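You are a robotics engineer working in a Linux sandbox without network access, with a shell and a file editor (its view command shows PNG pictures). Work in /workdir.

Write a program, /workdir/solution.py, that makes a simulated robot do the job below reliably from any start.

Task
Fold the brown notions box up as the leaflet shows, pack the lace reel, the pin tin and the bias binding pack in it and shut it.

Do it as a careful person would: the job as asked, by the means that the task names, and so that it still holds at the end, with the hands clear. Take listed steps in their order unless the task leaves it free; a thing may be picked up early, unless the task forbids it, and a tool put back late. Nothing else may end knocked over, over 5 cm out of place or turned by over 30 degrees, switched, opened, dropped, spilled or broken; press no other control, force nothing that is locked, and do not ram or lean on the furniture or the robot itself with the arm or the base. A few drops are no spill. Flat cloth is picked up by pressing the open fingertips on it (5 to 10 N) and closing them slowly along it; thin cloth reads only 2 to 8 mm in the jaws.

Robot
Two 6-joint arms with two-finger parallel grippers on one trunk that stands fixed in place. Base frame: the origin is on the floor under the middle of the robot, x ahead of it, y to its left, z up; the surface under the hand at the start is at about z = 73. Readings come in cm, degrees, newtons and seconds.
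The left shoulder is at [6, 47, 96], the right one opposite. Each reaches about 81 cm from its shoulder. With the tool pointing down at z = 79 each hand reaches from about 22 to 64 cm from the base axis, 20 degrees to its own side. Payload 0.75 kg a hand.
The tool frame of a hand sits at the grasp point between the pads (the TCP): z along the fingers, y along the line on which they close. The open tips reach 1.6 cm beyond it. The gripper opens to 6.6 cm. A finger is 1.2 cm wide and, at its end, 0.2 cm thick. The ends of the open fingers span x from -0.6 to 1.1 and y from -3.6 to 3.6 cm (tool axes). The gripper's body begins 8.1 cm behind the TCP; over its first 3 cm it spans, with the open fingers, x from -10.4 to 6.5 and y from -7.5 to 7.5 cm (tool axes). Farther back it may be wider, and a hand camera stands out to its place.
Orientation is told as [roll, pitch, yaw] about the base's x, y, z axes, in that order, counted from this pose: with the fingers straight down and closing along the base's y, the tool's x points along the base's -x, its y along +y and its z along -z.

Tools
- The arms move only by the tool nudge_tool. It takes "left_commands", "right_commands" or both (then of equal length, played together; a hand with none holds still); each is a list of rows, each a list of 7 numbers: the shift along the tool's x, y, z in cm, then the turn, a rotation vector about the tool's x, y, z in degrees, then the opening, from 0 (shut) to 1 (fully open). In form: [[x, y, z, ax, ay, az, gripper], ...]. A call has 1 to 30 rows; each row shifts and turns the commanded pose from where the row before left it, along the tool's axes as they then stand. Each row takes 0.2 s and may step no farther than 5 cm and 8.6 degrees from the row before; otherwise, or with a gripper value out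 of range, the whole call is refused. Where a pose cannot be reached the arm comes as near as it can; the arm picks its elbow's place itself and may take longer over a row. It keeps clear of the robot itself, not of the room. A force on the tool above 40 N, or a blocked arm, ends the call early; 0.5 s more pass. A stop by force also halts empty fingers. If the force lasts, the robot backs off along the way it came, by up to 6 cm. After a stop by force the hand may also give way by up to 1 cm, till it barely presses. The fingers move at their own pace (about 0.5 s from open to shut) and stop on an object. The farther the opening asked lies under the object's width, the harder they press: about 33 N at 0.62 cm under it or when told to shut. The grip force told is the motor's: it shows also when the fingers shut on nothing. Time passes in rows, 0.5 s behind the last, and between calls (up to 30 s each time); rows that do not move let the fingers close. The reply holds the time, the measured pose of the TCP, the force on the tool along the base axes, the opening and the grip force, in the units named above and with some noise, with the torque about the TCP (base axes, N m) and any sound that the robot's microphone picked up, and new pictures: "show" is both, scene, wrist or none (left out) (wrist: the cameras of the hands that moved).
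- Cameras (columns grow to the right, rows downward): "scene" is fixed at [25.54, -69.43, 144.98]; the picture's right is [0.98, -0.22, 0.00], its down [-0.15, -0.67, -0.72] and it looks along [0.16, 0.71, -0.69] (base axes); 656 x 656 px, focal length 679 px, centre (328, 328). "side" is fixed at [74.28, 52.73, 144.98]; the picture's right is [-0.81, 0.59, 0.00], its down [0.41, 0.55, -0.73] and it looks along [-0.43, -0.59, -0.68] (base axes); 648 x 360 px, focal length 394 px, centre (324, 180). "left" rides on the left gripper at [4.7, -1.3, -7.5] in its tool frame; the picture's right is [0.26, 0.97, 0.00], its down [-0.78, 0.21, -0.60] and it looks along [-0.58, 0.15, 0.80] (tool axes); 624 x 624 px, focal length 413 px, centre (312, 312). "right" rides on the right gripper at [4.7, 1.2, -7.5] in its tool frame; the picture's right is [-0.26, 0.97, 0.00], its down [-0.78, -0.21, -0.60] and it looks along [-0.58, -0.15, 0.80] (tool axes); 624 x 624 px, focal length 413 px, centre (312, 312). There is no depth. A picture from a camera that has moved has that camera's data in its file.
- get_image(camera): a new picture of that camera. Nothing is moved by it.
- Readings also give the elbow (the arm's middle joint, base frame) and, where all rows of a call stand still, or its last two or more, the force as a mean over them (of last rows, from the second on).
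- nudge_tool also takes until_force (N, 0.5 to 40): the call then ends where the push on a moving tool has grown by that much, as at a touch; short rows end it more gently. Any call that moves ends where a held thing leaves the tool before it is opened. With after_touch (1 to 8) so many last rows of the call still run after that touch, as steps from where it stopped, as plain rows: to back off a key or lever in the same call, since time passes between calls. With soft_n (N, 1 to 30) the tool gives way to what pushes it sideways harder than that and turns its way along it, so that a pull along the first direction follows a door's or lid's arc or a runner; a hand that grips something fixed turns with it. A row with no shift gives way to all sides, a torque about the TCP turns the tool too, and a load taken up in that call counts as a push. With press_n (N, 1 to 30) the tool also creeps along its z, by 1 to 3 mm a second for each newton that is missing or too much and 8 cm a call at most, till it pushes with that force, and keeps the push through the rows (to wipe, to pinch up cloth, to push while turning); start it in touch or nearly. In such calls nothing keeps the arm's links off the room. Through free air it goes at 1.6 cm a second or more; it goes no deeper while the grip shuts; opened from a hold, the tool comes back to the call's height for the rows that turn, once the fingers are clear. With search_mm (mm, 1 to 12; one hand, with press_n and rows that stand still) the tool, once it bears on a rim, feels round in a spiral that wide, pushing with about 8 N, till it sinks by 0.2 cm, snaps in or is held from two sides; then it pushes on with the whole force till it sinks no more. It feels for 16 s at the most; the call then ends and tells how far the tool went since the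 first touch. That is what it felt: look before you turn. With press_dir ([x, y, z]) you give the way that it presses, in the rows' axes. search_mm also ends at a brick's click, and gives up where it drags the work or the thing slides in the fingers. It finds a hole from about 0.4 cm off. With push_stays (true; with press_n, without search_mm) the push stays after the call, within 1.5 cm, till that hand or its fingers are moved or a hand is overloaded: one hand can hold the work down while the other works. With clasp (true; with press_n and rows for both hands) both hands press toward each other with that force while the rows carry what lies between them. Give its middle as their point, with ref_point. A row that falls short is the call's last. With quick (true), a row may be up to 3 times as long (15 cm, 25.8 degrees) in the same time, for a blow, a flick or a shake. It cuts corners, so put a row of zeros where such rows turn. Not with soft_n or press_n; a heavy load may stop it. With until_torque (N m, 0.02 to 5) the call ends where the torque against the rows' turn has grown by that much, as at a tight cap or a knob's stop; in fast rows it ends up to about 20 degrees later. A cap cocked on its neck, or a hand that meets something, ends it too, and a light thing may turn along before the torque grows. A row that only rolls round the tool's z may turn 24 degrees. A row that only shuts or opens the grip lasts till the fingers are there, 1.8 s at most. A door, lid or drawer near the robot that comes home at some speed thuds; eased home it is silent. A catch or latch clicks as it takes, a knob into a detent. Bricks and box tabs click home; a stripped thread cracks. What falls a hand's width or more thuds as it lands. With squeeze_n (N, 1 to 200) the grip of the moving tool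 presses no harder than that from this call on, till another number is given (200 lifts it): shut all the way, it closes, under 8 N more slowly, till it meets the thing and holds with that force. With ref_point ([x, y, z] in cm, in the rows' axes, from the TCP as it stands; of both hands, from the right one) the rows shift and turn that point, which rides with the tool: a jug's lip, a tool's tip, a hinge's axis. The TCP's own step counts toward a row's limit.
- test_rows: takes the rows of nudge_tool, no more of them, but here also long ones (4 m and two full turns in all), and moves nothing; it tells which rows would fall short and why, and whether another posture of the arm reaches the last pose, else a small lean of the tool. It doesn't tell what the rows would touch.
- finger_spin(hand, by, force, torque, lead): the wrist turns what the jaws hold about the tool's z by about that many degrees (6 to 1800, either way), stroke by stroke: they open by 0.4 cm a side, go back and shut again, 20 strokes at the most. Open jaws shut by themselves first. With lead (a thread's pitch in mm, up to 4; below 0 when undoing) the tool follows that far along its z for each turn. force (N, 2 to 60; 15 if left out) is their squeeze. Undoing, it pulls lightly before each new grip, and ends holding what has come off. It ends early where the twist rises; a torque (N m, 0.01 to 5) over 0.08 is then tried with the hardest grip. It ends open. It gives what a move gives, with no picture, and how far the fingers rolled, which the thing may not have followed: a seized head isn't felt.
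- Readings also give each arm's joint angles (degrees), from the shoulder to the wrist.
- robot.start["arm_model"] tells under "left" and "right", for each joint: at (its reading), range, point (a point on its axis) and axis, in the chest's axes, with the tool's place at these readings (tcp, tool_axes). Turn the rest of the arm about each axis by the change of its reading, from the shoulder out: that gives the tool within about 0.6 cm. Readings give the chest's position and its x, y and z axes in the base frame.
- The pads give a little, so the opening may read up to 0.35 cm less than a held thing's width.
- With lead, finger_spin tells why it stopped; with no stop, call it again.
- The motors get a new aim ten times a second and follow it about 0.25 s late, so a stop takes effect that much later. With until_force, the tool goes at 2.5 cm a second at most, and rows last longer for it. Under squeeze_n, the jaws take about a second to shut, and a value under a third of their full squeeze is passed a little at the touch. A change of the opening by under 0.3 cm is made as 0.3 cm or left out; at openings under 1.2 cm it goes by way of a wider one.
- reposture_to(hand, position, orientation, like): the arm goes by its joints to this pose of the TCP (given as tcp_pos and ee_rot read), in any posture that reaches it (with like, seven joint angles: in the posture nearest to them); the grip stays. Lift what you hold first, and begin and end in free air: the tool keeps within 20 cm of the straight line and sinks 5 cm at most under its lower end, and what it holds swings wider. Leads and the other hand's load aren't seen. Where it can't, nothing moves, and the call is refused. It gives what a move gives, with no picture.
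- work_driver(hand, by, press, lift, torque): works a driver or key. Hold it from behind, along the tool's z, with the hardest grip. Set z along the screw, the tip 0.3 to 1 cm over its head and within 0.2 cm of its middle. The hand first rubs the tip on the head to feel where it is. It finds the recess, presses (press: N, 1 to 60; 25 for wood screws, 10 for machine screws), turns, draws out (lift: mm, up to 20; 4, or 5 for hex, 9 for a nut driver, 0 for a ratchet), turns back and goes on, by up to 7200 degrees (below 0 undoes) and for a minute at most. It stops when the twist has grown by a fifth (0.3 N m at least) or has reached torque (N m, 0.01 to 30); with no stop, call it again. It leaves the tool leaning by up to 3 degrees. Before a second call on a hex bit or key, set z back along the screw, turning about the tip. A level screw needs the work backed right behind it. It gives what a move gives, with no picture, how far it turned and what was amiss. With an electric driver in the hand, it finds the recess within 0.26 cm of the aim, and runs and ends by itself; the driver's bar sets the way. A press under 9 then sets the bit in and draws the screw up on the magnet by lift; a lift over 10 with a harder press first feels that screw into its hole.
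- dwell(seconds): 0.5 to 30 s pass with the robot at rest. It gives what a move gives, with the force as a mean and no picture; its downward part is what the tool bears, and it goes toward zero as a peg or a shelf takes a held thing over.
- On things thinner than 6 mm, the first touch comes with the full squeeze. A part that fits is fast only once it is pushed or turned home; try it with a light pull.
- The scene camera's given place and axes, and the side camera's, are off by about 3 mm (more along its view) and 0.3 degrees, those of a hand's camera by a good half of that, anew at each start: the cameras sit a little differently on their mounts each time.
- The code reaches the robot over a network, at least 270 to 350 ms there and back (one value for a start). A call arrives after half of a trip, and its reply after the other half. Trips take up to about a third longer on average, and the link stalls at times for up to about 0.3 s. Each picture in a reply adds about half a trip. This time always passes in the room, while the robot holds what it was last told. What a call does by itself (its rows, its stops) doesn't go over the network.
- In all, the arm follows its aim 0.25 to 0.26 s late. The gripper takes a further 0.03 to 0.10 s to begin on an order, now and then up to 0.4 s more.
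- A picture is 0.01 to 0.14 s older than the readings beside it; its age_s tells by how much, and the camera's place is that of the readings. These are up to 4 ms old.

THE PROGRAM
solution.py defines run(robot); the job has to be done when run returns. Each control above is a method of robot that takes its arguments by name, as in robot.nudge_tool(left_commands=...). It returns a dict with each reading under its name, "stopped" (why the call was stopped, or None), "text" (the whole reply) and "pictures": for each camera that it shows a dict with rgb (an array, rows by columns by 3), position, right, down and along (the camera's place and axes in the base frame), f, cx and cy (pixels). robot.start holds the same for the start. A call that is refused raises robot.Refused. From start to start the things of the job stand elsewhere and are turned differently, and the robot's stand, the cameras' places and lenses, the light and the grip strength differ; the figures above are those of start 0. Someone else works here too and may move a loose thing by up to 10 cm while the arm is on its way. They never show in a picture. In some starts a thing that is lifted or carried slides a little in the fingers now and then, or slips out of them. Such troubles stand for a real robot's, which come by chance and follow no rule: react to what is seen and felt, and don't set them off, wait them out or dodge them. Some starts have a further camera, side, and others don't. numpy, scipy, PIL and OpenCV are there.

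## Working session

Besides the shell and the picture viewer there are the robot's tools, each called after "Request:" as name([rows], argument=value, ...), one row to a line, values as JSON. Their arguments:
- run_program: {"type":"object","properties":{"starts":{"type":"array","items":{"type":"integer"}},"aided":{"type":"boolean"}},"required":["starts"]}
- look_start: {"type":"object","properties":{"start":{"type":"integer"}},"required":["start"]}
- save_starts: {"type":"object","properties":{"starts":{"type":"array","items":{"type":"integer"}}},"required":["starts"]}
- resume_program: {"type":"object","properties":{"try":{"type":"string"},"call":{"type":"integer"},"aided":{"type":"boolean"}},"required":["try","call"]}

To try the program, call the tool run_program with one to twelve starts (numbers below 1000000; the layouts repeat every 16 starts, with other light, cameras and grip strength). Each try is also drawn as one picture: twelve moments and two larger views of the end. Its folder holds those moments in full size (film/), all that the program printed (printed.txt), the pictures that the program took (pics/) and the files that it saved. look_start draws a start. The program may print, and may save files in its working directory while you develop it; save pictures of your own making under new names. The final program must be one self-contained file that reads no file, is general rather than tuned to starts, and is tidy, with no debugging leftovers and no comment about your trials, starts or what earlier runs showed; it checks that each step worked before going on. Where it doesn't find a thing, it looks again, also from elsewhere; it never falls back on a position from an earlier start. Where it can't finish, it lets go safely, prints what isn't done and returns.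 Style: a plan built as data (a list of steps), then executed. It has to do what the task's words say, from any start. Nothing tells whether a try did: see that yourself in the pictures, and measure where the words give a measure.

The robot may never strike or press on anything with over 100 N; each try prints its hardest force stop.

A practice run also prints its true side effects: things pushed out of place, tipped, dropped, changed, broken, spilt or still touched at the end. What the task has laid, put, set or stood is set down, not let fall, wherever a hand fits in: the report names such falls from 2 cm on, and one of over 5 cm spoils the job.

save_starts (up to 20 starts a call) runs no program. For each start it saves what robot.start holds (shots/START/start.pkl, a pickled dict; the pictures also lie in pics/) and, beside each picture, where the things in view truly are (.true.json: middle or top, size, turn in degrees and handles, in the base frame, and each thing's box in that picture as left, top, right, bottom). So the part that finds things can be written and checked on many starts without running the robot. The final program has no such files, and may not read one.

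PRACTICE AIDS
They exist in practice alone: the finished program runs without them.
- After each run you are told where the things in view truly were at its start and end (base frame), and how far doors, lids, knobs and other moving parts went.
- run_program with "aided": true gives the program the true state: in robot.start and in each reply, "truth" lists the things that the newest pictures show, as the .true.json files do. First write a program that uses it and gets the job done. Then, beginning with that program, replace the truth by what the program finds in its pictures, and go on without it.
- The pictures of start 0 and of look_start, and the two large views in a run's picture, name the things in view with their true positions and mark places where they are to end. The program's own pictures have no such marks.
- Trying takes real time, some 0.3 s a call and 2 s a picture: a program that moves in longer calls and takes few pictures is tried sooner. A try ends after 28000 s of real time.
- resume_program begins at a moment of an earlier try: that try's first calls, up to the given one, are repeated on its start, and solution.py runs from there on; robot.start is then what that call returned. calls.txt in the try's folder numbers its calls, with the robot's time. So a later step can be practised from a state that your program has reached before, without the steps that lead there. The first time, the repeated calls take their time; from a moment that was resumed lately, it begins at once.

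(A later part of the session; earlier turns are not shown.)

Request:
run_program(starts=[3,8,10,12,6,1,4,5], aided=true)

```text
start 3: the program ran to its end; ended at 1039 s after 466 calls; force stops 1, the hardest at 40 N; side effects: none; picture: runs/113_start3/film.png
truly, at the start (base frame, cm): brown notions box middle [42.3, 0.1, 73.1], turned -2.0 degrees; lace reel middle [53.2, 36.7, 73.9], turned 54.0 degrees; brown notions box inside top [42.3, 0.3, 73.3], turned -2.0 degrees; pin tin middle [48.4, -30.0, 73.9], turned 89.0 degrees; bias binding pack middle [32.4, 40.1, 73.8], turned 142.0 degrees; brown notions box left front ear middle [30.9, -8.9, 73.1], turned to -0.0 degrees (shut 90.0, open 0.0); brown notions box left side middle [31.3, 0.6, 73.1], turned to 0.0 degrees (shut 90.0, open 0.0); brown notions box front wall middle [41.9, -9.2, 73.1], turned to -0.0 degrees (shut 90.0, open 0.0); brown notions box wall top middle [41.8, -11.9, 73.1], turned to -0.0 degrees (shut 90.0, open 0.0); brown notions box inner wall middle [41.7, -14.6, 73.1], turned to 0.0 degrees (shut 90.0, open 0.0); brown notions box left back ear middle [31.7, 9.8, 73.1], turned to 0.0 degrees (shut 90.0, open 0.0); brown notions box back wall middle [42.7, 9.4, 73.1], turned to -0.0 degrees (shut 90.0, open 0.0); brown notions box left lid wing middle [33.1, 18.9, 73.1], turned to 0.0 degrees (shut 90.0, open 0.0); brown notions box lid middle [43.1, 18.2, 73.1], turned to -0.0 degrees (shut 90.0, open 0.0); brown notions box right front ear middle [53.0, -9.8, 73.1], turned to -0.0 degrees (shut 90.0, open 0.0); brown notions box lid flap middle [43.4, 26.6, 73.1], turned to 0.0 degrees (shut 90.0, open 0.0)
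truly, at the end (base frame, cm): brown notions box middle [38.3, -0.1, 73.1], turned -1.0 degrees; lace reel middle [34.8, -2.7, 74.2], turned -24.0 degrees; pin tin middle [41.5, -1.7, 74.2], turned 156.0 degrees; bias binding pack middle [38.6, 3.4, 74.1], turned -180.0 degrees; button bowl middle [49.0, -57.0, 87.4], turned 0.0 degrees; brown notions box wall top middle [38.3, -6.7, 77.9], turned to 91.7 degrees (shut 90.0, open 0.0); brown notions box left back ear middle [32.4, 6.6, 75.6], turned to 89.4 degrees (shut 90.0, open 0.0); brown notions box left front ear middle [32.5, -6.6, 75.6], turned to 89.6 degrees (shut 90.0, open 0.0); brown notions box back wall middle [38.4, 7.0, 75.6], turned to 87.4 degrees (shut 90.0, open 0.0); brown notions box front wall middle [38.3, -7.0, 75.6], turned to 89.4 degrees (shut 90.0, open 0.0); brown notions box inner wall middle [38.3, -6.3, 75.6], turned to 87.5 degrees (shut 90.0, open 0.0); brown notions box lid flap middle [38.3, -5.8, 75.9], turned to 86.6 degrees (shut 90.0, open 0.0); brown notions box right back ear middle [44.4, 6.5, 75.6], turned to 89.4 degrees (shut 90.0, open 0.0); brown notions box right front ear middle [44.0, -6.7, 75.6], turned to 89.6 degrees (shut 90.0, open 0.0); brown notions box lid middle [38.3, 0.7, 77.9], turned to 93.1 degrees (shut 90.0, open 0.0); brown notions box left lid wing middle [30.3, 0.5, 76.1], turned to 94.6 degrees (shut 90.0, open 0.0)
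truly, parts that move: brown notions box left front ear turns from 90 (shut) to 0 (open) degrees: -0 at the start, -16.2 to 151.9 on the way, 89.6 at the end; brown notions box left side turns from 90 (shut) to 0 (open) degrees: 0 at the start, 0 to 145 on the way, 89.5 at the end; brown notions box front wall turns from 90 (shut) to 0 (open) degrees: -0 at the start, -0 to 90.6 on the way, 89.4 at the end; brown notions box wall top turns from 90 (shut) to 0 (open) degrees: -0 at the start, -0 to 91.7 on the way, 91.7 at the end; brown notions box inner wall turns from 90 (shut) to 0 (open) degrees: 0 at the start, -0.1 to 111 on the way, 87.5 at the end; brown notions box left back ear turns from 90 (shut) to 0 (open) degrees: 0 at the start, -16.4 to 156.7 on the way, 89.4 at the end; brown notions box back wall turns from 90 (shut) to 0 (open) degrees: -0 at the start, -1.4 to 90.7 on the way, 87.4 at the end; brown notions box left lid wing turns from 90 (shut) to 0 (open) degrees: 0 at the start, 0 to 172 on the way, 94.6 at the end
The box is folded, packed and shut.

start 8: the program ran to its end; ended at 1083 s after 488 calls; force stops 0; side effects: none; picture: runs/113_start8/film.png
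truly, at the start (base frame, cm): brown notions box middle [40.9, -8.2, 73.1], turned 7.0 degrees; lace reel middle [34.2, 34.7, 73.9], turned 25.0 degrees; brown notions box inside top [40.9, -8.0, 73.3], turned 7.0 degrees; pin tin middle [48.9, -34.1, 73.9], turned 13.0 degrees; bias binding pack middle [34.2, 26.2, 73.8], turned 152.0 degrees; brown notions box lid flap middle [37.7, 18.1, 73.1], turned to 0.0 degrees (shut 90.0, open 0.0); brown notions box front wall middle [42.1, -17.5, 73.1], turned to -0.0 degrees (shut 90.0, open 0.0); brown notions box lid middle [38.7, 9.8, 73.1], turned to -0.0 degrees (shut 90.0, open 0.0); brown notions box wall top middle [42.4, -20.2, 73.1], turned to -0.0 degrees (shut 90.0, open 0.0); brown notions box inner wall middle [42.7, -22.8, 73.1], turned to 0.0 degrees (shut 90.0, open 0.0); brown notions box left front ear middle [31.1, -19.0, 73.1], turned to -0.0 degrees (shut 90.0, open 0.0); brown notions box right lid wing middle [48.6, 11.3, 73.1], turned to 0.0 degrees (shut 90.0, open 0.0); brown notions box left lid wing middle [28.8, 8.9, 73.1], turned to 0.0 degrees (shut 90.0, open 0.0); brown notions box right front ear middle [53.0, -16.3, 73.1], turned to -0.0 degrees (shut 90.0, open 0.0); brown notions box back wall middle [39.8, 1.1, 73.1], turned to -0.0 degrees (shut 90.0, open 0.0); brown notions box left side middle [29.9, -9.5, 73.1], turned to 0.0 degrees (shut 90.0, open 0.0)
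truly, at the end (base frame, cm): brown notions box middle [38.7, 0.1, 73.1], turned -1.0 degrees; lace reel middle [35.1, -2.6, 74.2], turned -63.0 degrees; brown notions box inside top [38.7, 0.3, 73.3], turned -1.0 degrees; pin tin middle [41.8, -1.8, 74.2], turned 76.0 degrees; bias binding pack middle [39.7, 3.5, 74.1], turned 179.0 degrees; button bowl middle [44.0, -62.0, 87.4], turned 0.0 degrees; folded red blouse middle [41.8, 56.5, 75.7], turned -89.0 degrees; brown notions box wall top middle [38.6, -6.5, 77.9], turned to 90.9 degrees (shut 90.0, open 0.0); brown notions box left back ear middle [32.9, 6.8, 75.6], turned to 90.2 degrees (shut 90.0, open 0.0); folded red blouse middle [42.5, 55.7, 73.9], turned -91.0 degrees; brown notions box back wall middle [38.9, 7.0, 75.6], turned to 89.9 degrees (shut 90.0, open 0.0); brown notions box front wall middle [38.6, -6.8, 75.6], turned to 89.4 degrees (shut 90.0, open 0.0); brown notions box inner wall middle [38.6, -6.1, 75.6], turned to 88.3 degrees (shut 90.0, open 0.0); brown notions box lid flap middle [38.6, -5.8, 75.6], turned to 88.1 degrees (shut 90.0, open 0.0); brown notions box right front ear middle [44.4, -6.6, 75.6], turned to 89.6 degrees (shut 90.0, open 0.0); brown notions box right back ear middle [44.8, 6.6, 75.6], turned to 89.6 degrees (shut 90.0, open 0.0)
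truly, parts that move: brown notions box lid flap turns from 90 (shut) to 0 (open) degrees: 0 at the start, 0 to 115.2 on the way, 88.1 at the end; brown notions box front wall turns from 90 (shut) to 0 (open) degrees: -0 at the start, -0 to 90.7 on the way, 89.4 at the end; brown notions box lid turns from 90 (shut) to 0 (open) degrees: -0 at the start, -1.1 to 92 on the way, 92 at the end; brown notions box wall top turns from 90 (shut) to 0 (open) degrees: -0 at the start, -0 to 90.9 on the way, 90.9 at the end; brown notions box inner wall turns from 90 (shut) to 0 (open) degrees: 0 at the start, -0.1 to 111.2 on the way, 88.3 at the end; brown notions box left front ear turns from 90 (shut) to 0 (open) degrees: -0 at the start, -16.8 to 151.7 on the way, 89.6 at the end; brown notions box right lid wing turns from 90 (shut) to 0 (open) degrees: 0 at the start, 0 to 164.2 on the way, 93.3 at the end; brown notions box left lid wing turns from 90 (shut) to 0 (open) degrees: 0 at the start, 0 to 172 on the way, 95.6 at the end
The box is folded, packed and shut.

start 10: the program ran to its end; ended at 1056 s after 473 calls; force stops 2, the hardest at 44 N; side effects: none; picture: runs/113_start10/film.png
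truly, at the start (base frame, cm): brown notions box middle [46.2, 9.1, 73.1], turned 4.0 degrees; lace reel middle [58.4, 43.7, 73.9], turned 37.0 degrees; brown notions box inside top [46.2, 9.3, 73.3], turned 4.0 degrees; pin tin middle [54.8, -32.7, 73.9], turned -133.0 degrees; bias binding pack middle [39.4, 44.2, 73.8], turned -132.0 degrees; brown notions box left lid wing middle [35.0, 26.8, 73.1], turned to 0.0 degrees (shut 90.0, open 0.0); brown notions box lid middle [45.0, 27.2, 73.1], turned to -0.0 degrees (shut 90.0, open 0.0); brown notions box lid flap middle [44.4, 35.5, 73.1], turned to 0.0 degrees (shut 90.0, open 0.0); brown notions box left back ear middle [34.6, 17.6, 73.1], turned to 0.0 degrees (shut 90.0, open 0.0); brown notions box back wall middle [45.6, 18.4, 73.1], turned to -0.0 degrees (shut 90.0, open 0.0); brown notions box right lid wing middle [54.9, 28.2, 73.1], turned to 0.0 degrees (shut 90.0, open 0.0); brown notions box left front ear middle [35.9, -1.2, 73.1], turned to -0.0 degrees (shut 90.0, open 0.0); brown notions box right back ear middle [56.6, 19.1, 73.1], turned to 0.0 degrees (shut 90.0, open 0.0); brown notions box left side middle [35.2, 8.3, 73.1], turned to 0.0 degrees (shut 90.0, open 0.0); brown notions box inner wall middle [47.3, -5.6, 73.1], turned to 0.0 degrees (shut 90.0, open 0.0); brown notions box wall top middle [47.1, -3.0, 73.1], turned to -0.0 degrees (shut 90.0, open 0.0)
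truly, at the end (base frame, cm): brown notions box middle [38.9, -3.2, 73.1], turned 2.0 degrees; lace reel middle [35.2, -5.7, 74.2], turned -46.0 degrees; brown notions box inside top [38.9, -3.0, 73.3], turned 2.0 degrees; pin tin middle [41.9, -4.9, 74.2], turned -57.0 degrees; bias binding pack middle [38.7, 0.1, 74.1], turned -178.0 degrees; brown notions box lid flap middle [38.6, 4.5, 90.8], turned to 50.1 degrees (shut 90.0, open 0.0); brown notions box lid middle [38.5, 6.4, 83.3], turned to 42.6 degrees (shut 90.0, open 0.0); brown notions box wall top middle [39.1, -9.8, 77.9], turned to 91.5 degrees (shut 90.0, open 0.0); brown notions box left lid wing middle [30.2, 4.3, 83.5], turned to 85.6 degrees (shut 90.0, open 0.0); button bowl middle [49.0, -57.0, 87.4], turned 0.0 degrees; brown notions box front wall middle [39.1, -10.1, 75.6], turned to 89.4 degrees (shut 90.0, open 0.0); brown notions box inner wall middle [39.1, -9.4, 75.6], turned to 87.6 degrees (shut 90.0, open 0.0); brown notions box right lid wing middle [46.6, 4.9, 83.5], turned to 94.1 degrees (shut 90.0, open 0.0); brown notions box left side middle [30.2, -3.5, 75.6], turned to 89.4 degrees (shut 90.0, open 0.0); brown notions box back wall middle [38.6, 5.3, 75.0], turned to 50.5 degrees (shut 90.0, open 0.0); brown notions box left back ear middle [32.7, 3.2, 75.6], turned to 89.2 degrees (shut 90.0, open 0.0)
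truly, parts that move: brown notions box left lid wing turns from 90 (shut) to 0 (open) degrees: 0 at the start, 0 to 159.2 on the way, 85.6 at the end; brown notions box lid turns from 90 (shut) to 0 (open) degrees: -0 at the start, -0.9 to 77.6 on the way, 42.6 at the end; brown notions box lid flap turns from 90 (shut) to 0 (open) degrees: 0 at the start, 0 to 95.4 on the way, 50.1 at the end; brown notions box left back ear turns from 90 (shut) to 0 (open) degrees: 0 at the start, -16.4 to 157 on the way, 89.2 at the end; brown notions box back wall turns from 90 (shut) to 0 (open) degrees: -0 at the start, -1.1 to 90.9 on the way, 50.5 at the end; brown notions box right lid wing turns from 90 (shut) to 0 (open) degrees: 0 at the start, 0 to 169.9 on the way, 94.1 at the end; brown notions box left front ear turns from 90 (shut) to 0 (open) degrees: -0 at the start, -16.3 to 152 on the way, 89.6 at the end; brown notions box right back ear turns from 90 (shut) to 0 (open) degrees: 0 at the start, -12 to 156.3 on the way, 88 at the end
The box is folded, packed and shut.

start 12: the program ran to its end; ended at 1089 s after 498 calls; force stops 2, the hardest at 43 N; side effects: none; picture: runs/113_start12/film.png
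truly, at the start (base frame, cm): brown notions box middle [44.3, -8.8, 73.1], turned 28.0 degrees; lace reel middle [57.5, 22.0, 73.9], turned 146.0 degrees; brown notions box inside top [44.2, -8.6, 73.3], turned 28.0 degrees; pin tin middle [42.2, -33.9, 73.9], turned -133.0 degrees; bias binding pack middle [37.6, 26.2, 73.8], turned -142.0 degrees; brown notions box left front ear middle [39.1, -22.4, 73.1], turned to -0.0 degrees (shut 90.0, open 0.0); brown notions box front wall middle [48.8, -17.0, 73.1], turned to -0.0 degrees (shut 90.0, open 0.0); brown notions box wall top middle [50.1, -19.4, 73.1], turned to -0.0 degrees (shut 90.0, open 0.0); brown notions box inner wall middle [51.4, -21.8, 73.1], turned to -0.0 degrees (shut 90.0, open 0.0); brown notions box left side middle [34.6, -14.0, 73.1], turned to 0.0 degrees (shut 90.0, open 0.0); brown notions box right front ear middle [58.6, -11.9, 73.1], turned to -0.0 degrees (shut 90.0, open 0.0); brown notions box left back ear middle [30.2, -5.9, 73.1], turned to 0.0 degrees (shut 90.0, open 0.0); brown notions box lid flap middle [31.7, 14.5, 73.1], turned to 0.0 degrees (shut 90.0, open 0.0); brown notions box back wall middle [39.9, -0.6, 73.1], turned to -0.0 degrees (shut 90.0, open 0.0); brown notions box right side middle [54.1, -3.5, 73.1], turned to -0.0 degrees (shut 90.0, open 0.0); brown notions box lid middle [35.7, 7.2, 73.1], turned to -0.0 degrees (shut 90.0, open 0.0)
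truly, at the end (base frame, cm): brown notions box middle [37.5, -0.7, 73.1], turned -2.0 degrees; lace reel middle [33.9, -2.8, 74.2], turned 70.0 degrees; brown notions box inside top [37.5, -0.5, 73.3], turned -2.0 degrees; pin tin middle [40.6, -2.6, 74.2], turned -64.0 degrees; bias binding pack middle [38.0, 2.7, 74.1], turned 178.0 degrees; folded red blouse middle [46.8, 51.5, 75.7], turned -89.0 degrees; brown notions box wall top middle [37.3, -7.3, 77.9], turned to 91.0 degrees (shut 90.0, open 0.0); folded red blouse middle [47.5, 50.7, 73.9], turned -91.0 degrees; brown notions box front wall middle [37.3, -7.6, 75.6], turned to 89.4 degrees (shut 90.0, open 0.0); brown notions box left back ear middle [31.7, 6.1, 75.6], turned to 89.4 degrees (shut 90.0, open 0.0); brown notions box inner wall middle [37.3, -6.9, 75.6], turned to 88.2 degrees (shut 90.0, open 0.0); brown notions box lid flap middle [37.3, -6.5, 76.0], turned to 87.1 degrees (shut 90.0, open 0.0); brown notions box back wall middle [37.7, 6.3, 75.6], turned to 87.4 degrees (shut 90.0, open 0.0); brown notions box right back ear middle [43.7, 5.7, 75.6], turned to 89.4 degrees (shut 90.0, open 0.0); button middle [47.2, -65.7, 85.0], turned 100.0 degrees; brown notions box lid middle [37.5, 0.0, 78.0], turned to 92.4 degrees (shut 90.0, open 0.0)
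truly, parts that move: brown notions box left front ear turns from 90 (shut) to 0 (open) degrees: -0 at the start, -15.4 to 151.3 on the way, 89.6 at the end; brown notions box front wall turns from 90 (shut) to 0 (open) degrees: -0 at the start, -0 to 90.5 on the way, 89.4 at the end; brown notions box wall top turns from 90 (shut) to 0 (open) degrees: -0 at the start, -0 to 93.6 on the way, 91 at the end; brown notions box inner wall turns from 90 (shut) to 0 (open) degrees: -0 at the start, -0 to 109 on the way, 88.2 at the end; brown notions box left side turns from 90 (shut) to 0 (open) degrees: 0 at the start, 0 to 144.8 on the way, 89.6 at the end; brown notions box right front ear turns from 90 (shut) to 0 (open) degrees: -0 at the start, -11.6 to 151.6 on the way, 89.6 at the end; brown notions box left back ear turns from 90 (shut) to 0 (open) degrees: 0 at the start, -15.6 to 153.9 on the way, 89.4 at the end; brown notions box lid flap turns from 90 (shut) to 0 (open) degrees: 0 at the start, 0 to 115 on the way, 87.1 at the end
The box is folded, packed and shut.

start 6: the program ran to its end; ended at 1030 s after 474 calls; force stops 2, the hardest at 44 N; side effects: none; picture: runs/113_start6/film.png
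truly, at the start (base frame, cm): brown notions box middle [43.5, -15.4, 73.1], turned 163.0 degrees; lace reel middle [55.2, 22.4, 73.9], turned -66.0 degrees; brown notions box inside top [43.5, -15.5, 73.3], turned 163.0 degrees; pin tin middle [37.2, -50.7, 73.9], turned 96.0 degrees; bias binding pack middle [44.5, 16.5, 73.8], turned 170.0 degrees; brown notions box left lid wing middle [47.9, -35.9, 73.1], turned to 0.0 degrees (shut 90.0, open 0.0); brown notions box lid middle [38.4, -32.7, 73.1], turned to -0.0 degrees (shut 90.0, open 0.0); brown notions box left back ear middle [51.5, -27.4, 73.1], turned to 0.0 degrees (shut 90.0, open 0.0); brown notions box back wall middle [40.9, -24.3, 73.1], turned to -0.0 degrees (shut 90.0, open 0.0); brown notions box lid flap middle [36.0, -40.7, 73.1], turned to 0.0 degrees (shut 90.0, open 0.0); brown notions box left side middle [54.1, -18.5, 73.1], turned to 0.0 degrees (shut 90.0, open 0.0); brown notions box right lid wing middle [28.7, -30.2, 73.1], turned to 0.0 degrees (shut 90.0, open 0.0); brown notions box right front ear middle [35.6, -3.1, 73.1], turned to -0.0 degrees (shut 90.0, open 0.0); brown notions box right back ear middle [30.3, -21.1, 73.1], turned to 0.0 degrees (shut 90.0, open 0.0); brown notions box inner wall middle [47.7, -1.2, 73.1], turned to -0.0 degrees (shut 90.0, open 0.0); brown notions box wall top middle [47.0, -3.8, 73.1], turned to -0.0 degrees (shut 90.0, open 0.0)
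truly, at the end (base frame, cm): brown notions box middle [38.1, 0.5, 73.1], turned -180.0 degrees; lace reel middle [41.2, 2.4, 74.2], turned -131.0 degrees; brown notions box inside top [38.1, 0.3, 73.3], turned -180.0 degrees; pin tin middle [34.4, 3.0, 74.2], turned -168.0 degrees; bias binding pack middle [38.9, -2.8, 74.1], turned 179.0 degrees; folded red blouse middle [46.8, 41.5, 75.7], turned -89.0 degrees; folded red blouse middle [47.5, 40.7, 73.9], turned -91.0 degrees; brown notions box wall top middle [38.0, 7.1, 77.9], turned to 93.1 degrees (shut 90.0, open 0.0); brown notions box right front ear middle [32.3, 7.0, 75.6], turned to 89.6 degrees (shut 90.0, open 0.0); brown notions box right back ear middle [32.1, -6.2, 75.6], turned to 89.4 degrees (shut 90.0, open 0.0); brown notions box front wall middle [38.0, 7.4, 75.6], turned to 89.4 degrees (shut 90.0, open 0.0); brown notions box back wall middle [38.1, -6.6, 75.6], turned to 87.5 degrees (shut 90.0, open 0.0); brown notions box inner wall middle [38.0, 6.7, 75.5], turned to 86.0 degrees (shut 90.0, open 0.0); brown notions box lid flap middle [38.0, 6.2, 75.6], turned to 85.5 degrees (shut 90.0, open 0.0); brown notions box left front ear middle [43.8, 7.1, 75.6], turned to 89.6 degrees (shut 90.0, open 0.0); brown notions box left back ear middle [44.1, -6.1, 75.6], turned to 89.4 degrees (shut 90.0, open 0.0)
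truly, parts that move: brown notions box left lid wing turns from 90 (shut) to 0 (open) degrees: 0 at the start, 0 to 161.8 on the way, 89.7 at the end; brown notions box lid turns from 90 (shut) to 0 (open) degrees: -0 at the start, -0.8 to 94.1 on the way, 94.1 at the end; brown notions box left back ear turns from 90 (shut) to 0 (open) degrees: 0 at the start, -13.6 to 154.7 on the way, 89.4 at the end; brown notions box back wall turns from 90 (shut) to 0 (open) degrees: -0 at the start, -2.5 to 90.7 on the way, 87.5 at the end; brown notions box lid flap turns from 90 (shut) to 0 (open) degrees: 0 at the start, 0 to 114.7 on the way, 85.5 at the end; brown notions box left side turns from 90 (shut) to 0 (open) degrees: 0 at the start, 0 to 144 on the way, 89.6 at the end; brown notions box right lid wing turns from 90 (shut) to 0 (open) degrees: 0 at the start, 0 to 172 on the way, 93.1 at the end; brown notions box right front ear turns from 90 (shut) to 0 (open) degrees: -0 at the start, -16.9 to 151.5 on the way, 89.6 at the end
The box is folded, packed and shut.

start 1: the program ran to its end; ended at 927 s after 417 calls; force stops 0; side effects: none; picture: runs/113_start1/film.png
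truly, at the start (base frame, cm): brown notions box middle [46.9, -4.3, 73.1], turned 11.0 degrees; lace reel middle [45.8, 33.4, 73.9], turned 19.0 degrees; brown notions box inside top [46.9, -4.2, 73.3], turned 11.0 degrees; pin tin middle [53.5, -39.7, 73.9], turned -34.0 degrees; bias binding pack middle [33.1, 33.8, 73.8], turned 93.0 degrees; brown notions box left side middle [36.1, -6.5, 73.1], turned to 0.0 degrees (shut 90.0, open 0.0); brown notions box lid flap middle [41.9, 21.6, 73.1], turned to 0.0 degrees (shut 90.0, open 0.0); brown notions box left front ear middle [37.9, -15.8, 73.1], turned to -0.0 degrees (shut 90.0, open 0.0); brown notions box left back ear middle [34.3, 2.6, 73.1], turned to 0.0 degrees (shut 90.0, open 0.0); brown notions box lid middle [43.5, 13.4, 73.1], turned to -0.0 degrees (shut 90.0, open 0.0); brown notions box front wall middle [48.7, -13.5, 73.1], turned to -0.0 degrees (shut 90.0, open 0.0); brown notions box right lid wing middle [53.2, 15.6, 73.1], turned to 0.0 degrees (shut 90.0, open 0.0); brown notions box left lid wing middle [33.6, 11.8, 73.1], turned to 0.0 degrees (shut 90.0, open 0.0); brown notions box wall top middle [49.2, -16.2, 73.1], turned to -0.0 degrees (shut 90.0, open 0.0); brown notions box back wall middle [45.2, 4.8, 73.1], turned to -0.0 degrees (shut 90.0, open 0.0); brown notions box inner wall middle [49.8, -18.8, 73.1], turned to 0.0 degrees (shut 90.0, open 0.0)
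truly, at the end (base frame, cm): brown notions box middle [38.5, -0.5, 73.1], turned 0.0 degrees; pin tin middle [41.5, -2.0, 74.2], turned 47.0 degrees; bias binding pack middle [38.3, 3.2, 74.1], turned 0.0 degrees; folded red blouse middle [46.8, 51.5, 75.7], turned -89.0 degrees; brown notions box wall top middle [38.4, -7.1, 77.9], turned to 92.9 degrees (shut 90.0, open 0.0); folded red blouse middle [47.5, 50.7, 73.9], turned -91.0 degrees; brown notions box front wall middle [38.4, -7.4, 75.6], turned to 89.4 degrees (shut 90.0, open 0.0); brown notions box left back ear middle [32.5, 6.2, 75.6], turned to 89.4 degrees (shut 90.0, open 0.0); brown notions box inner wall middle [38.4, -6.7, 75.6], turned to 86.2 degrees (shut 90.0, open 0.0); brown notions box back wall middle [38.5, 6.6, 75.6], turned to 87.4 degrees (shut 90.0, open 0.0); brown notions box lid flap middle [38.4, -6.2, 75.8], turned to 86.3 degrees (shut 90.0, open 0.0); brown notions box right front ear middle [44.2, -7.1, 75.6], turned to 89.6 degrees (shut 90.0, open 0.0); brown notions box right back ear middle [44.5, 6.1, 75.6], turned to 89.4 degrees (shut 90.0, open 0.0); brown notions box lid middle [38.5, 0.3, 77.9], turned to 93.3 degrees (shut 90.0, open 0.0); brown notions box left side middle [29.8, -0.4, 75.6], turned to 89.6 degrees (shut 90.0, open 0.0); brown notions box left lid wing middle [30.2, 0.0, 76.1], turned to 88.7 degrees (shut 90.0, open 0.0)
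truly, parts that move: brown notions box left side turns from 90 (shut) to 0 (open) degrees: 0 at the start, 0 to 145.2 on the way, 89.6 at the end; brown notions box lid flap turns from 90 (shut) to 0 (open) degrees: 0 at the start, 0 to 114.7 on the way, 86.3 at the end; brown notions box left front ear turns from 90 (shut) to 0 (open) degrees: -0 at the start, -16.5 to 151.8 on the way, 89.6 at the end; brown notions box left back ear turns from 90 (shut) to 0 (open) degrees: 0 at the start, -16.6 to 154.3 on the way, 89.4 at the end; brown notions box lid turns from 90 (shut) to 0 (open) degrees: -0 at the start, -1 to 93.3 on the way, 93.3 at the end; brown notions box front wall turns from 90 (shut) to 0 (open) degrees: -0 at the start, -0 to 90.7 on the way, 89.4 at the end; brown notions box right lid wing turns from 90 (shut) to 0 (open) degrees: 0 at the start, 0 to 164.3 on the way, 89.2 at the end; brown notions box left lid wing turns from 90 (shut) to 0 (open) degrees: 0 at the start, 0 to 165.3 on the way, 88.7 at the end
The box is folded, packed and shut.

start 4: the program ran to its end; ended at 1029 s after 467 calls; force stops 0; side effects: none; picture: runs/113_start4/film.png
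truly, at the start (base frame, cm): brown notions box middle [48.4, -3.0, 73.1], turned 1.0 degrees; lace reel middle [45.0, 33.9, 73.9], turned 116.0 degrees; brown notions box inside top [48.4, -2.8, 73.3], turned 1.0 degrees; pin tin middle [53.8, -30.1, 73.9], turned 74.0 degrees; bias binding pack middle [66.1, 18.0, 73.8], turned 149.0 degrees; brown notions box left front ear middle [37.6, -12.7, 73.1], turned to -0.0 degrees (shut 90.0, open 0.0); brown notions box left side middle [37.4, -3.2, 73.1], turned to 0.0 degrees (shut 90.0, open 0.0); brown notions box left lid wing middle [38.0, 15.2, 73.1], turned to 0.0 degrees (shut 90.0, open 0.0); brown notions box front wall middle [48.7, -12.3, 73.1], turned to -0.0 degrees (shut 90.0, open 0.0); brown notions box wall top middle [48.7, -15.0, 73.1], turned to -0.0 degrees (shut 90.0, open 0.0); brown notions box left back ear middle [37.2, 6.0, 73.1], turned to 0.0 degrees (shut 90.0, open 0.0); brown notions box inner wall middle [48.8, -17.7, 73.1], turned to 0.0 degrees (shut 90.0, open 0.0); brown notions box lid middle [48.0, 15.1, 73.1], turned to -0.0 degrees (shut 90.0, open 0.0); brown notions box back wall middle [48.2, 6.3, 73.1], turned to -0.0 degrees (shut 90.0, open 0.0); brown notions box lid flap middle [47.8, 23.5, 73.1], turned to 0.0 degrees (shut 90.0, open 0.0); brown notions box right front ear middle [59.7, -12.2, 73.1], turned to -0.0 degrees (shut 90.0, open 0.0)
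truly, at the end (base frame, cm): brown notions box middle [38.2, 0.6, 73.1], turned 1.0 degrees; lace reel middle [34.7, -2.0, 74.2], turned 46.0 degrees; brown notions box inside top [38.2, 0.8, 73.3], turned 1.0 degrees; pin tin middle [41.2, -1.3, 74.2], turned 146.0 degrees; bias binding pack middle [38.3, 4.0, 74.1], turned -180.0 degrees; folded red blouse middle [46.8, 51.5, 75.7], turned -89.0 degrees; brown notions box wall top middle [38.3, -6.0, 78.0], turned to 90.4 degrees (shut 90.0, open 0.0); folded red blouse middle [47.5, 50.7, 73.9], turned -91.0 degrees; brown notions box left back ear middle [32.0, 7.1, 75.6], turned to 89.5 degrees (shut 90.0, open 0.0); brown notions box front wall middle [38.3, -6.3, 75.6], turned to 89.4 degrees (shut 90.0, open 0.0); brown notions box back wall middle [38.0, 7.6, 75.6], turned to 89.5 degrees (shut 90.0, open 0.0); brown notions box inner wall middle [38.3, -5.6, 75.6], turned to 88.7 degrees (shut 90.0, open 0.0); brown notions box lid flap middle [38.3, -5.2, 75.5], turned to 87.6 degrees (shut 90.0, open 0.0); brown notions box right back ear middle [44.0, 7.4, 75.6], turned to 89.5 degrees (shut 90.0, open 0.0); brown notions box lid middle [38.1, 1.2, 77.7], turned to 92.5 degrees (shut 90.0, open 0.0); brown notions box left lid wing middle [30.0, 0.8, 75.9], turned to 91.0 degrees (shut 90.0, open 0.0)
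truly, parts that move: brown notions box left front ear turns from 90 (shut) to 0 (open) degrees: -0 at the start, -16.6 to 152 on the way, 89.6 at the end; brown notions box left side turns from 90 (shut) to 0 (open) degrees: 0 at the start, 0 to 145.2 on the way, 89.4 at the end; brown notions box left lid wing turns from 90 (shut) to 0 (open) degrees: 0 at the start, 0 to 160.2 on the way, 91 at the end; brown notions box front wall turns from 90 (shut) to 0 (open) degrees: -0 at the start, -0 to 90.7 on the way, 89.4 at the end; brown notions box wall top turns from 90 (shut) to 0 (open) degrees: -0 at the start, -0 to 90.4 on the way, 90.4 at the end; brown notions box left back ear turns from 90 (shut) to 0 (open) degrees: 0 at the start, -16.7 to 154 on the way, 89.5 at the end; brown notions box inner wall turns from 90 (shut) to 0 (open) degrees: 0 at the start, 0 to 112.8 on the way, 88.7 at the end; brown notions box lid turns from 90 (shut) to 0 (open) degrees: -0 at the start, -0.8 to 92.5 on the way, 92.5 at the end
The box is folded, packed and shut.

start 5: the program ran to its end; ended at 1178 s after 519 calls; force stops 0; side effects: none; picture: runs/113_start5/film.png
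truly, at the start (base frame, cm): brown notions box middle [43.2, -3.2, 73.1], turned -21.0 degrees; lace reel middle [71.1, 22.8, 73.9], turned 151.0 degrees; brown notions box inside top [43.3, -3.0, 73.3], turned -21.0 degrees; pin tin middle [35.5, -29.9, 73.9], turned 60.0 degrees; bias binding pack middle [41.3, 30.1, 73.8], turned -95.0 degrees; brown notions box inner wall middle [37.9, -17.0, 73.1], turned to 0.0 degrees (shut 90.0, open 0.0); brown notions box left front ear middle [29.5, -8.1, 73.1], turned to -0.0 degrees (shut 90.0, open 0.0); brown notions box wall top middle [38.9, -14.5, 73.1], turned to -0.0 degrees (shut 90.0, open 0.0); brown notions box front wall middle [39.9, -11.9, 73.1], turned to -0.0 degrees (shut 90.0, open 0.0); brown notions box left side middle [32.9, 0.8, 73.1], turned to 0.0 degrees (shut 90.0, open 0.0); brown notions box left back ear middle [36.2, 9.4, 73.1], turned to 0.0 degrees (shut 90.0, open 0.0); brown notions box left lid wing middle [40.5, 17.6, 73.1], turned to 0.0 degrees (shut 90.0, open 0.0); brown notions box right front ear middle [50.1, -16.0, 73.1], turned to -0.0 degrees (shut 90.0, open 0.0); brown notions box right side middle [53.6, -7.2, 73.1], turned to 0.0 degrees (shut 90.0, open 0.0); brown notions box lid middle [49.7, 13.7, 73.1], turned to -0.0 degrees (shut 90.0, open 0.0); brown notions box back wall middle [46.6, 5.5, 73.1], turned to -0.0 degrees (shut 90.0, open 0.0)
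truly, at the end (base frame, cm): brown notions box middle [37.2, -0.4, 73.1], turned 0.0 degrees; brown notions box inside top [37.2, -0.2, 73.3], turned 0.0 degrees; pin tin middle [40.2, -2.0, 74.2], turned 119.0 degrees; bias binding pack middle [38.0, 3.0, 74.1], turned -1.0 degrees; folded red blouse middle [46.8, 51.5, 75.7], turned -89.0 degrees; brown notions box wall top middle [37.2, -7.0, 78.0], turned to 90.2 degrees (shut 90.0, open 0.0); brown notions box left front ear middle [31.4, -6.9, 75.6], turned to 89.6 degrees (shut 90.0, open 0.0); brown notions box left back ear middle [31.3, 6.3, 75.6], turned to 89.5 degrees (shut 90.0, open 0.0); folded red blouse middle [47.5, 50.7, 73.9], turned -91.0 degrees; brown notions box front wall middle [37.2, -7.3, 75.6], turned to 89.4 degrees (shut 90.0, open 0.0); brown notions box back wall middle [37.3, 6.6, 75.6], turned to 89.2 degrees (shut 90.0, open 0.0); brown notions box inner wall middle [37.2, -6.6, 75.6], turned to 88.9 degrees (shut 90.0, open 0.0); brown notions box lid flap middle [37.2, -6.2, 75.4], turned to 86.5 degrees (shut 90.0, open 0.0); brown notions box right front ear middle [42.9, -7.0, 75.5], turned to 89.6 degrees (shut 90.0, open 0.0); brown notions box right back ear middle [43.2, 6.2, 75.5], turned to 89.5 degrees (shut 90.0, open 0.0); brown notions box lid middle [37.2, 0.2, 77.7], turned to 93.4 degrees (shut 90.0, open 0.0)
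truly, parts that move: brown notions box inner wall turns from 90 (shut) to 0 (open) degrees: 0 at the start, 0 to 110.4 on the way, 88.9 at the end; brown notions box left front ear turns from 90 (shut) to 0 (open) degrees: -0 at the start, -16.7 to 151.6 on the way, 89.6 at the end; brown notions box wall top turns from 90 (shut) to 0 (open) degrees: -0 at the start, -0 to 91.1 on the way, 90.2 at the end; brown notions box front wall turns from 90 (shut) to 0 (open) degrees: -0 at the start, -0 to 90.6 on the way, 89.4 at the end; brown notions box left side turns from 90 (shut) to 0 (open) degrees: 0 at the start, 0 to 145.2 on the way, 89.5 at the end; brown notions box left back ear turns from 90 (shut) to 0 (open) degrees: 0 at the start, -16.8 to 157.3 on the way, 89.5 at the end; brown notions box left lid wing turns from 90 (shut) to 0 (open) degrees: 0 at the start, 0 to 172 on the way, 94.1 at the end; brown notions box right front ear turns from 90 (shut) to 0 (open) degrees: -0 at the start, -13.3 to 150.6 on the way, 89.6 at the end
The box is folded, packed and shut.
```

```bash
cd /workdir && cat runs/113_start10/log.txt | cut -c1-220; cat src/85_shut.py
```

```text
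0:find the blank #42 t=75 [46.4  8.9  4. ] [ 0.2 -0.2  0. ]
42:find the goods #56 t=99 [46.4  8.9  4. ] [ 0.2 -0.2  0. ]
56:lay the blank ready #65 t=121 [ 40.4 -11.6  -2. ] [ 0.1 -0.2 -0. ]
65:lay the blank ready #72 t=136 [ 38.7 -14.   -0.7] [ 0.2 -0.2  0.3]
   #81 stopped in row 2 (left hand): the force on the tool passed its limit at 44 N (the readings are from after the 
72:fold the near side up #81 t=152 [ 38.7 -14.2  -0.8] [ 0.1 -0.3  0.2] LS=15/0!
fold the near side up: stopped in row 2 (left hand): the force on the tool passed its limit at 44 N (the readings are from after the stop); the commanded pose is now the measured one
85:fold the near side up #96 t=180 [ 39.  -14.2  -0.5] [ 0.2 -0.2  0.5] LS=15/0!
96:fold the near side up #107 t=201 [ 39.1 -14.3  -0.4] [ 0.2 -0.2 -0.4] LS=-1/0
107:fold the near side up #123 t=230 [ 39.3 -14.3  -0.1] [ 0.2 -0.2 -0.1] LS=22/21
123:fold the near side up #134 t=251 [ 39.4 -14.3  -0. ] [ 0.2 -0.2 -0. ] LS=35/33
134:fold the near side up #141 t=268 [ 39.7 -14.4   0.7] [ 0.3 -0.2  0.7] LS=65/66
141:fold the near side up #149 t=284 [ 40.1 -14.3   1.4] [ 0.2 -0.2  0.4] LS=80/79 LF=-5/-6 LB=-6/-6
149:fold the far side up #177 t=339 [ 38.3 -14.3  -0.2] [ 0.3 -0.2 -0.2] RS=21/17
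177:fold the far side up #188 t=361 [ 38.2 -14.4  -0.5] [ 0.3 -0.3  0.5] RS=26/24
188:fold the far side up #195 t=378 [ 38.3 -14.6  -0.8] [ 0.4 -0.3  0.2] RS=69/68
195:fold the far side up #203 t=395 [ 38.  -14.6  -1.2] [ 0.3 -0.2 -0.2] RS=80/80 RF=-4/-4 RB=-4
203:fold the near front ear in #210 t=418 [ 37.8 -14.6  -1.7] [ 0.2 -0.2  0.3] LF=80/80
210:fold the far front ear in #216 t=437 [ 37.9 -14.6  -1.4] [ 0.2 -0.2  0.6] RF=80/80
216:fold the near back ear in #223 t=460 [ 37.8 -14.6  -1.6] [ 0.2 -0.1  0.4] LB=84/84
223:fold the far back ear in #229 t=481 [ 38.2 -14.6  -1. ] [ 0.3 -0.2  0. ] RB=82/83
229:lift the inner wall #246 t=513 [ 38.1 -14.6  -0.8] [ 0.1 -0.2  0.2] IW=13/12
246:lift the inner wall #257 t=534 [ 38.1 -14.6  -0.8] [ 0.1 -0.2  0.2] IW=26/24
257:fold the front wall up #265 t=555 [ 38.2 -14.6  -0.7] [ 0.1 -0.2  0.3] FW=40/39 IW=33/31
265:crease the wall top #272 t=573 [ 38.2 -14.6  -0.5] [ 0.1 -0.2  0.5] WT=36/44! IW=26/23
272:roll the inner wall over #287 t=616 [ 38.2 -14.6  -0.5] [ 0.1 -0.2  0.5] LS=89/87 RS=89/87 LF=89/80! RF=89/81! RB=82/86! FW=90/33! WT=70/44! IW=110/23!
   #297 heard: click, click
287:lock the tabs #300 t=644 [38.3 -7.2  0.8] [ 0.2 -0.9  0.8] WT=87/70! IW=92/110!
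300:press the tabs home #312 t=667 [38.  -6.6  0.1] [-0.1 -0.2 -0.9] WT=90/84! IW=89/95!
312:set the far back ear squar #320 t=684 [38.3 -6.7  0.5] [ 0.1 -0.2 -0.5] LS=93 RB=88/88
320:set the near back ear squa #325 t=694 [38.2 -6.7  0.3] [ 0.1 -0.2  0.3] LS=90/89 LB=91/89
325:fold the back wall up #340 t=734 [38.2 -6.7 -0.7] [ 0.  -0.3 -0.7] BW=34/34
340:crease the far wing #347 t=754 [38.3 -6.8 -0. ] [ 0.2 -0.4 -0. ] LID=4 RW=57
347:crease the far wing #360 t=786 [38.2 -6.7  0.1] [ 0.1 -0.4  0.1] RW=90
360:crease the near wing #367 t=810 [ 39.   -9.6 -14.7] [ 0.1 -0.3  0.3] BW=28/29 LW=58
367:crease the near wing #377 t=840 [ 39.   -9.6 -14.3] [ 0.1 -0.3 -0.3] LW=85
377:crease the flap #384 t=861 [38.2 -6.3 -0.6] [ 0.1 -0.1  0.4] FL=47/48
384:stand the box ready for pa #391 t=876 [38.3  0.3 -0.7] [-0.2 -0.2 -0.7]
391:pack the lace reel #406 t=906 [38.2  0.1 -0.8] [ 0.1 -0.4  0.2] BW=24/26 LID=0/-1
406:pack the pin tin #421 t=935 [38.   0.1 -0.6] [-0.1 -0.4  0.4] LB=87/89 RW=93/94
421:pack the bias binding pack #436 t=967 [38.2  0.1 -0.9] [ 0.1 -0.4  0.1]
   #456 stopped in row 4 (left hand): the force on the tool passed its limit at 40 N (the readings are from after the 
436:shut the lid #456 t=1022 [38.2  0.1 -0.5] [ 0.1 -0.4  0.5] BW=42/26! LID=35/-1! LW=82/86! FL=55/48!
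shut the lid: stopped in row 4 (left hand): the force on the tool passed its limit at 40 N (the readings are from after the stop); the commanded pose is now the measured one
463:shut the lid #469 t=1043 [39.1 -3.4  1.5] [ 0.2 -0.2 -0.5] BW=89 LID=92/43! LW=82/86! FL=95/50!
The box is folded, packed and shut.


# ---------------------------------------------------------------------------------- packing and shutting

def inspect_inside(job, arm, *names):
    """Look down into the box and note where the named goods lie on its floor."""
    point = job.box.point("floor", 0, 0)
    rest(job, job.other(arm))
    view = look(job, arm, point + 5 * heading(bearing(arm, point)), distance=30, height=HIGH)
    for name in names:
        place = spot_packed(GOODS[name], view, job.box)
        if place is not None:
            job.packed[name] = place
            job.goods.pop(name, None)


def stand_box(job):
    rest(job, job.back)
    seize_wall(job, LAST_STATION, 0)
    release_wall(job)
    inspect_inside(job, job.front)


def is_ready(job):
    return not job.holding and stands_at(job, job.station(LAST_STATION), 2)


def pack(job, name):
    """Take a thing from the table, or from where it has fallen in the box, and set it in its place."""
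    if not is_ready(job):
        stand_box(job)
    for arm in job.arms:
        if name not in job.goods and name not in job.packed:
            inspect_inside(job, arm, name)
    if name in job.packed:
        if is_packed(job, name):
            return
        grasp = choose_grasp(job, name)
        rest(job, job.other(grasp.arm))
        grasp.arm.travel(gripping(grasp).raised(7), HIGH)
        del job.packed[name]
        take(job, grasp)
    else:
        pick_up(job, name, True)
    job.placed.discard(name)
    goal = in_slot(job.grasp, job.box)
    if goal.skew or goal.lean > 15 or not feasible(goal):
        return park(job)
    from_behind = (job.grasp.foot - job.box.point("floor", 0, 7)) @ job.box.backward > 0
    set_down(job, goal, job.box.outside("flap", 4)[2] + 3 if from_behind else TABLE + 8)
    job.placed.add(name)
    inspect_inside(job, goal.arm, name, *job.packed)


def is_packed(job, name):
    """Whether a thing was seen in the box, and either lies where it was set or cannot be taken again."""
    if name not in job.packed:
        return False
    off = np.linalg.norm(job.packed[name][:2] - job.box.point("floor", *GOODS[name].slot)[:2])
    return name in job.placed and off < 1.2 or choose_grasp(job, name) is None


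class Shutting:
    """The aims of both hands while they shut the lid."""

    def __init__(self, job):
        self.box, self.front, self.back = job.box, job.front, job.back

    def anchor(self, v, height=0.0, force=0.0):
        """The front hand, lying low, with its open fingers on the wall top."""
        return fingertip(self.box.point("floor", 0, v, 4.85 + height), leaning(self.box.place[2] + 90, 63),
                         corner=0.6, force=force * UP).opened(4)

    def on_lid(self, wall, lid, lean, distance, gap, width, rear, force):
        axes = leaning(self.box.place[2] - 90, lean) @ turn(-90 * self.back.side * UP)
        point = self.box.bent({"back wall": wall, "lid": lid}).outside("lid", distance, gap)
        return fingertip(point, axes, width, rear * np.sign(axes[:, 1] @ self.box.backward), force=force)

    def raising(self, wall, lid, distance=10.5, gap=0.2, width=0.0, force=0.0):
        """The back hand with its upper finger behind the lid."""
        slope = max(0, 63 - wall - lid)
        push = -force * self.box.bent({"back wall": wall, "lid": lid}).normal("lid")
        return self.on_lid(wall, lid, 50, distance, gap + 2.3 * sin(slope) / cos(slope), width, -1, push)

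    def lowering(self, lid, down=0.0, forward=0.0, gap=0.0):
        """The back hand with both open fingertips on the lid; the rear one, by the hinge, holds the box down."""
        return self.on_lid(90, lid, 90 - lid, 0.7, gap, OPEN, 1, down * UP + forward * self.box.backward)

    def tucking(self, lid, flap, force=0.0, gap=0.0):
        """The front hand with the back of its shut fingers against the edge of the flap."""
        box = self.box.bent({"back wall": 90, "lid": lid, "flap": flap})
        edge, slope = box.outside("flap", 3.9), np.clip(lid + flap - 165, -20, 5)
        drop = min(2, edge[2] - TABLE - 5.55)
        tip = edge - drop * UP + (drop * sin(slope) / cos(slope) - 0.2 - gap) * box.backward
        axes = leaning(box.place[2] + 90, slope + 23 + 0.7 * (lid - 64)) @ turn(-90 * self.front.side * UP)
        return fingertip(tip, axes).against(-force * (cos(slope + 20) * box.backward + sin(slope + 20) * UP), edge)


def tuck_flap(job):
    """Bring the lid down with one hand while the other first holds the box and then tucks the flap in."""
    front, back = job.front, job.back
    rest(job, front)
    inspect_lid(job, "back wall", "lid", "flap", swing=20)
    inspect_inside(job, front)
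    aims, (wall, lid, flap) = Shutting(job), (job.box[name] for name in ("back wall", "lid", "flap"))
    front.travel(aims.anchor(-6, 3), 84)
    front.go(aims.anchor(-6, 0.5), aims.anchor(-6), aims.anchor(-6, force=16), step=1)
    start = aims.raising(wall, lid, gap=1.2)
    back.travel(start.shifted(-6 * start.axes[:, 2]), HIGH)
    job.box = job.box.bent({"back wall": 42, "lid": 35, "flap": 55})
    back.go(start, *(aims.raising(angle, lid, force=1) for angle in np.linspace(wall + 5, 90, 7)),
            *(aims.raising(90, max(lid, angle), distance, width=width, force=2)
              for angle, distance, width in ((0, 10.5, 0), (12, 9.5, 3), (24, 8.3, OPEN), (36, 7.3, OPEN))))
    back.go(aims.lowering(max(lid, 45), 2, 2), aims.lowering(53, 2, 2), aims.lowering(61, 3, 2), aims.lowering(61, 12, 3))
    front.go(aims.anchor(-6), aims.anchor(-6.2, 0.6), aims.anchor(-9, 0.6), aims.anchor(-13, 1))
    back.go(aims.lowering(64, 15, 3))
    front.go(aims.anchor(-14, 2.5))
    front.travel(aims.tucking(64, flap, gap=3.5), TABLE + 6)
    front.go(*[aims.tucking(64, flap, gap=0.7)] * 4)
    # each stage: lid, flap and push for the front hand; lid and forward push for the back hand
    stages = [(64, flap + 6, 1.5, 64, 3), (64, 70, 3.5, 64, 4), (64, 85, 5.5, 64, 5), (64, 100, 6.5, 64, 5),
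              (65, 108, 6.5, 65, 5), (69, 107, 6.5, 70, 5), (72, 105, 6.5, 76, 5)]
    job.link.move({front: [aims.tucking(*stage[:3]) for stage in stages],
                   back: [aims.lowering(stage[3], 15, stage[4]) for stage in stages]}, step=0.5)
    job.link.move({front: [aims.tucking(72, 105, gap=0.5), aims.tucking(72, 105, gap=5).raised(0.6)],
                   back: [aims.lowering(77, 15, 3), aims.lowering(78, 15, 2)]})


def shut_lid(job):
    """Tuck the flap in, unless it is in already, and press the lid home."""
    if job.box["lid"] > 20:
        rest(job, *job.arms)
        inspect_shut(job)
        if is_shut(job):
            return
    front, back, ajar = job.front, job.back, job.box["back wall"] > 75
    if not is_ready(job) and not ajar:
        stand_box(job)
    if ajar:
        rest(job, front)
        back.travel(Shutting(job).lowering(78, gap=3), HIGH)
        back.go(Shutting(job).lowering(78), Shutting(job).lowering(80, 15, 2), step=1)
    else:
        tuck_flap(job)
    aims = Shutting(job)
    back.go(aims.lowering(85, 15, 1), aims.lowering(92, 15), step=1)
    back.go(aims.lowering(92), aims.lowering(90, gap=2), aims.lowering(90, gap=6))
    rest(job, back)
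    inspect_shut(job)


def inspect_shut(job):
    """Look from the front, where a lid that stands ajar or has sprung open shows best."""
    look(job, job.front, job.box.point("floor", 0, 0, 4), "lid",
         axes=leaning(job.box.place[2] + 90, 25), distance=30, height=HIGH, swing=15,
         guesses=each_of(("back wall", "lid", "flap"), (89, 92, 87), (87, 78, 95), (42, 35, 55), (42, 10, 48)))


def is_shut(job):
    return job.box["back wall"] > 80 and job.box["back wall"] + job.box["lid"] > 175
```

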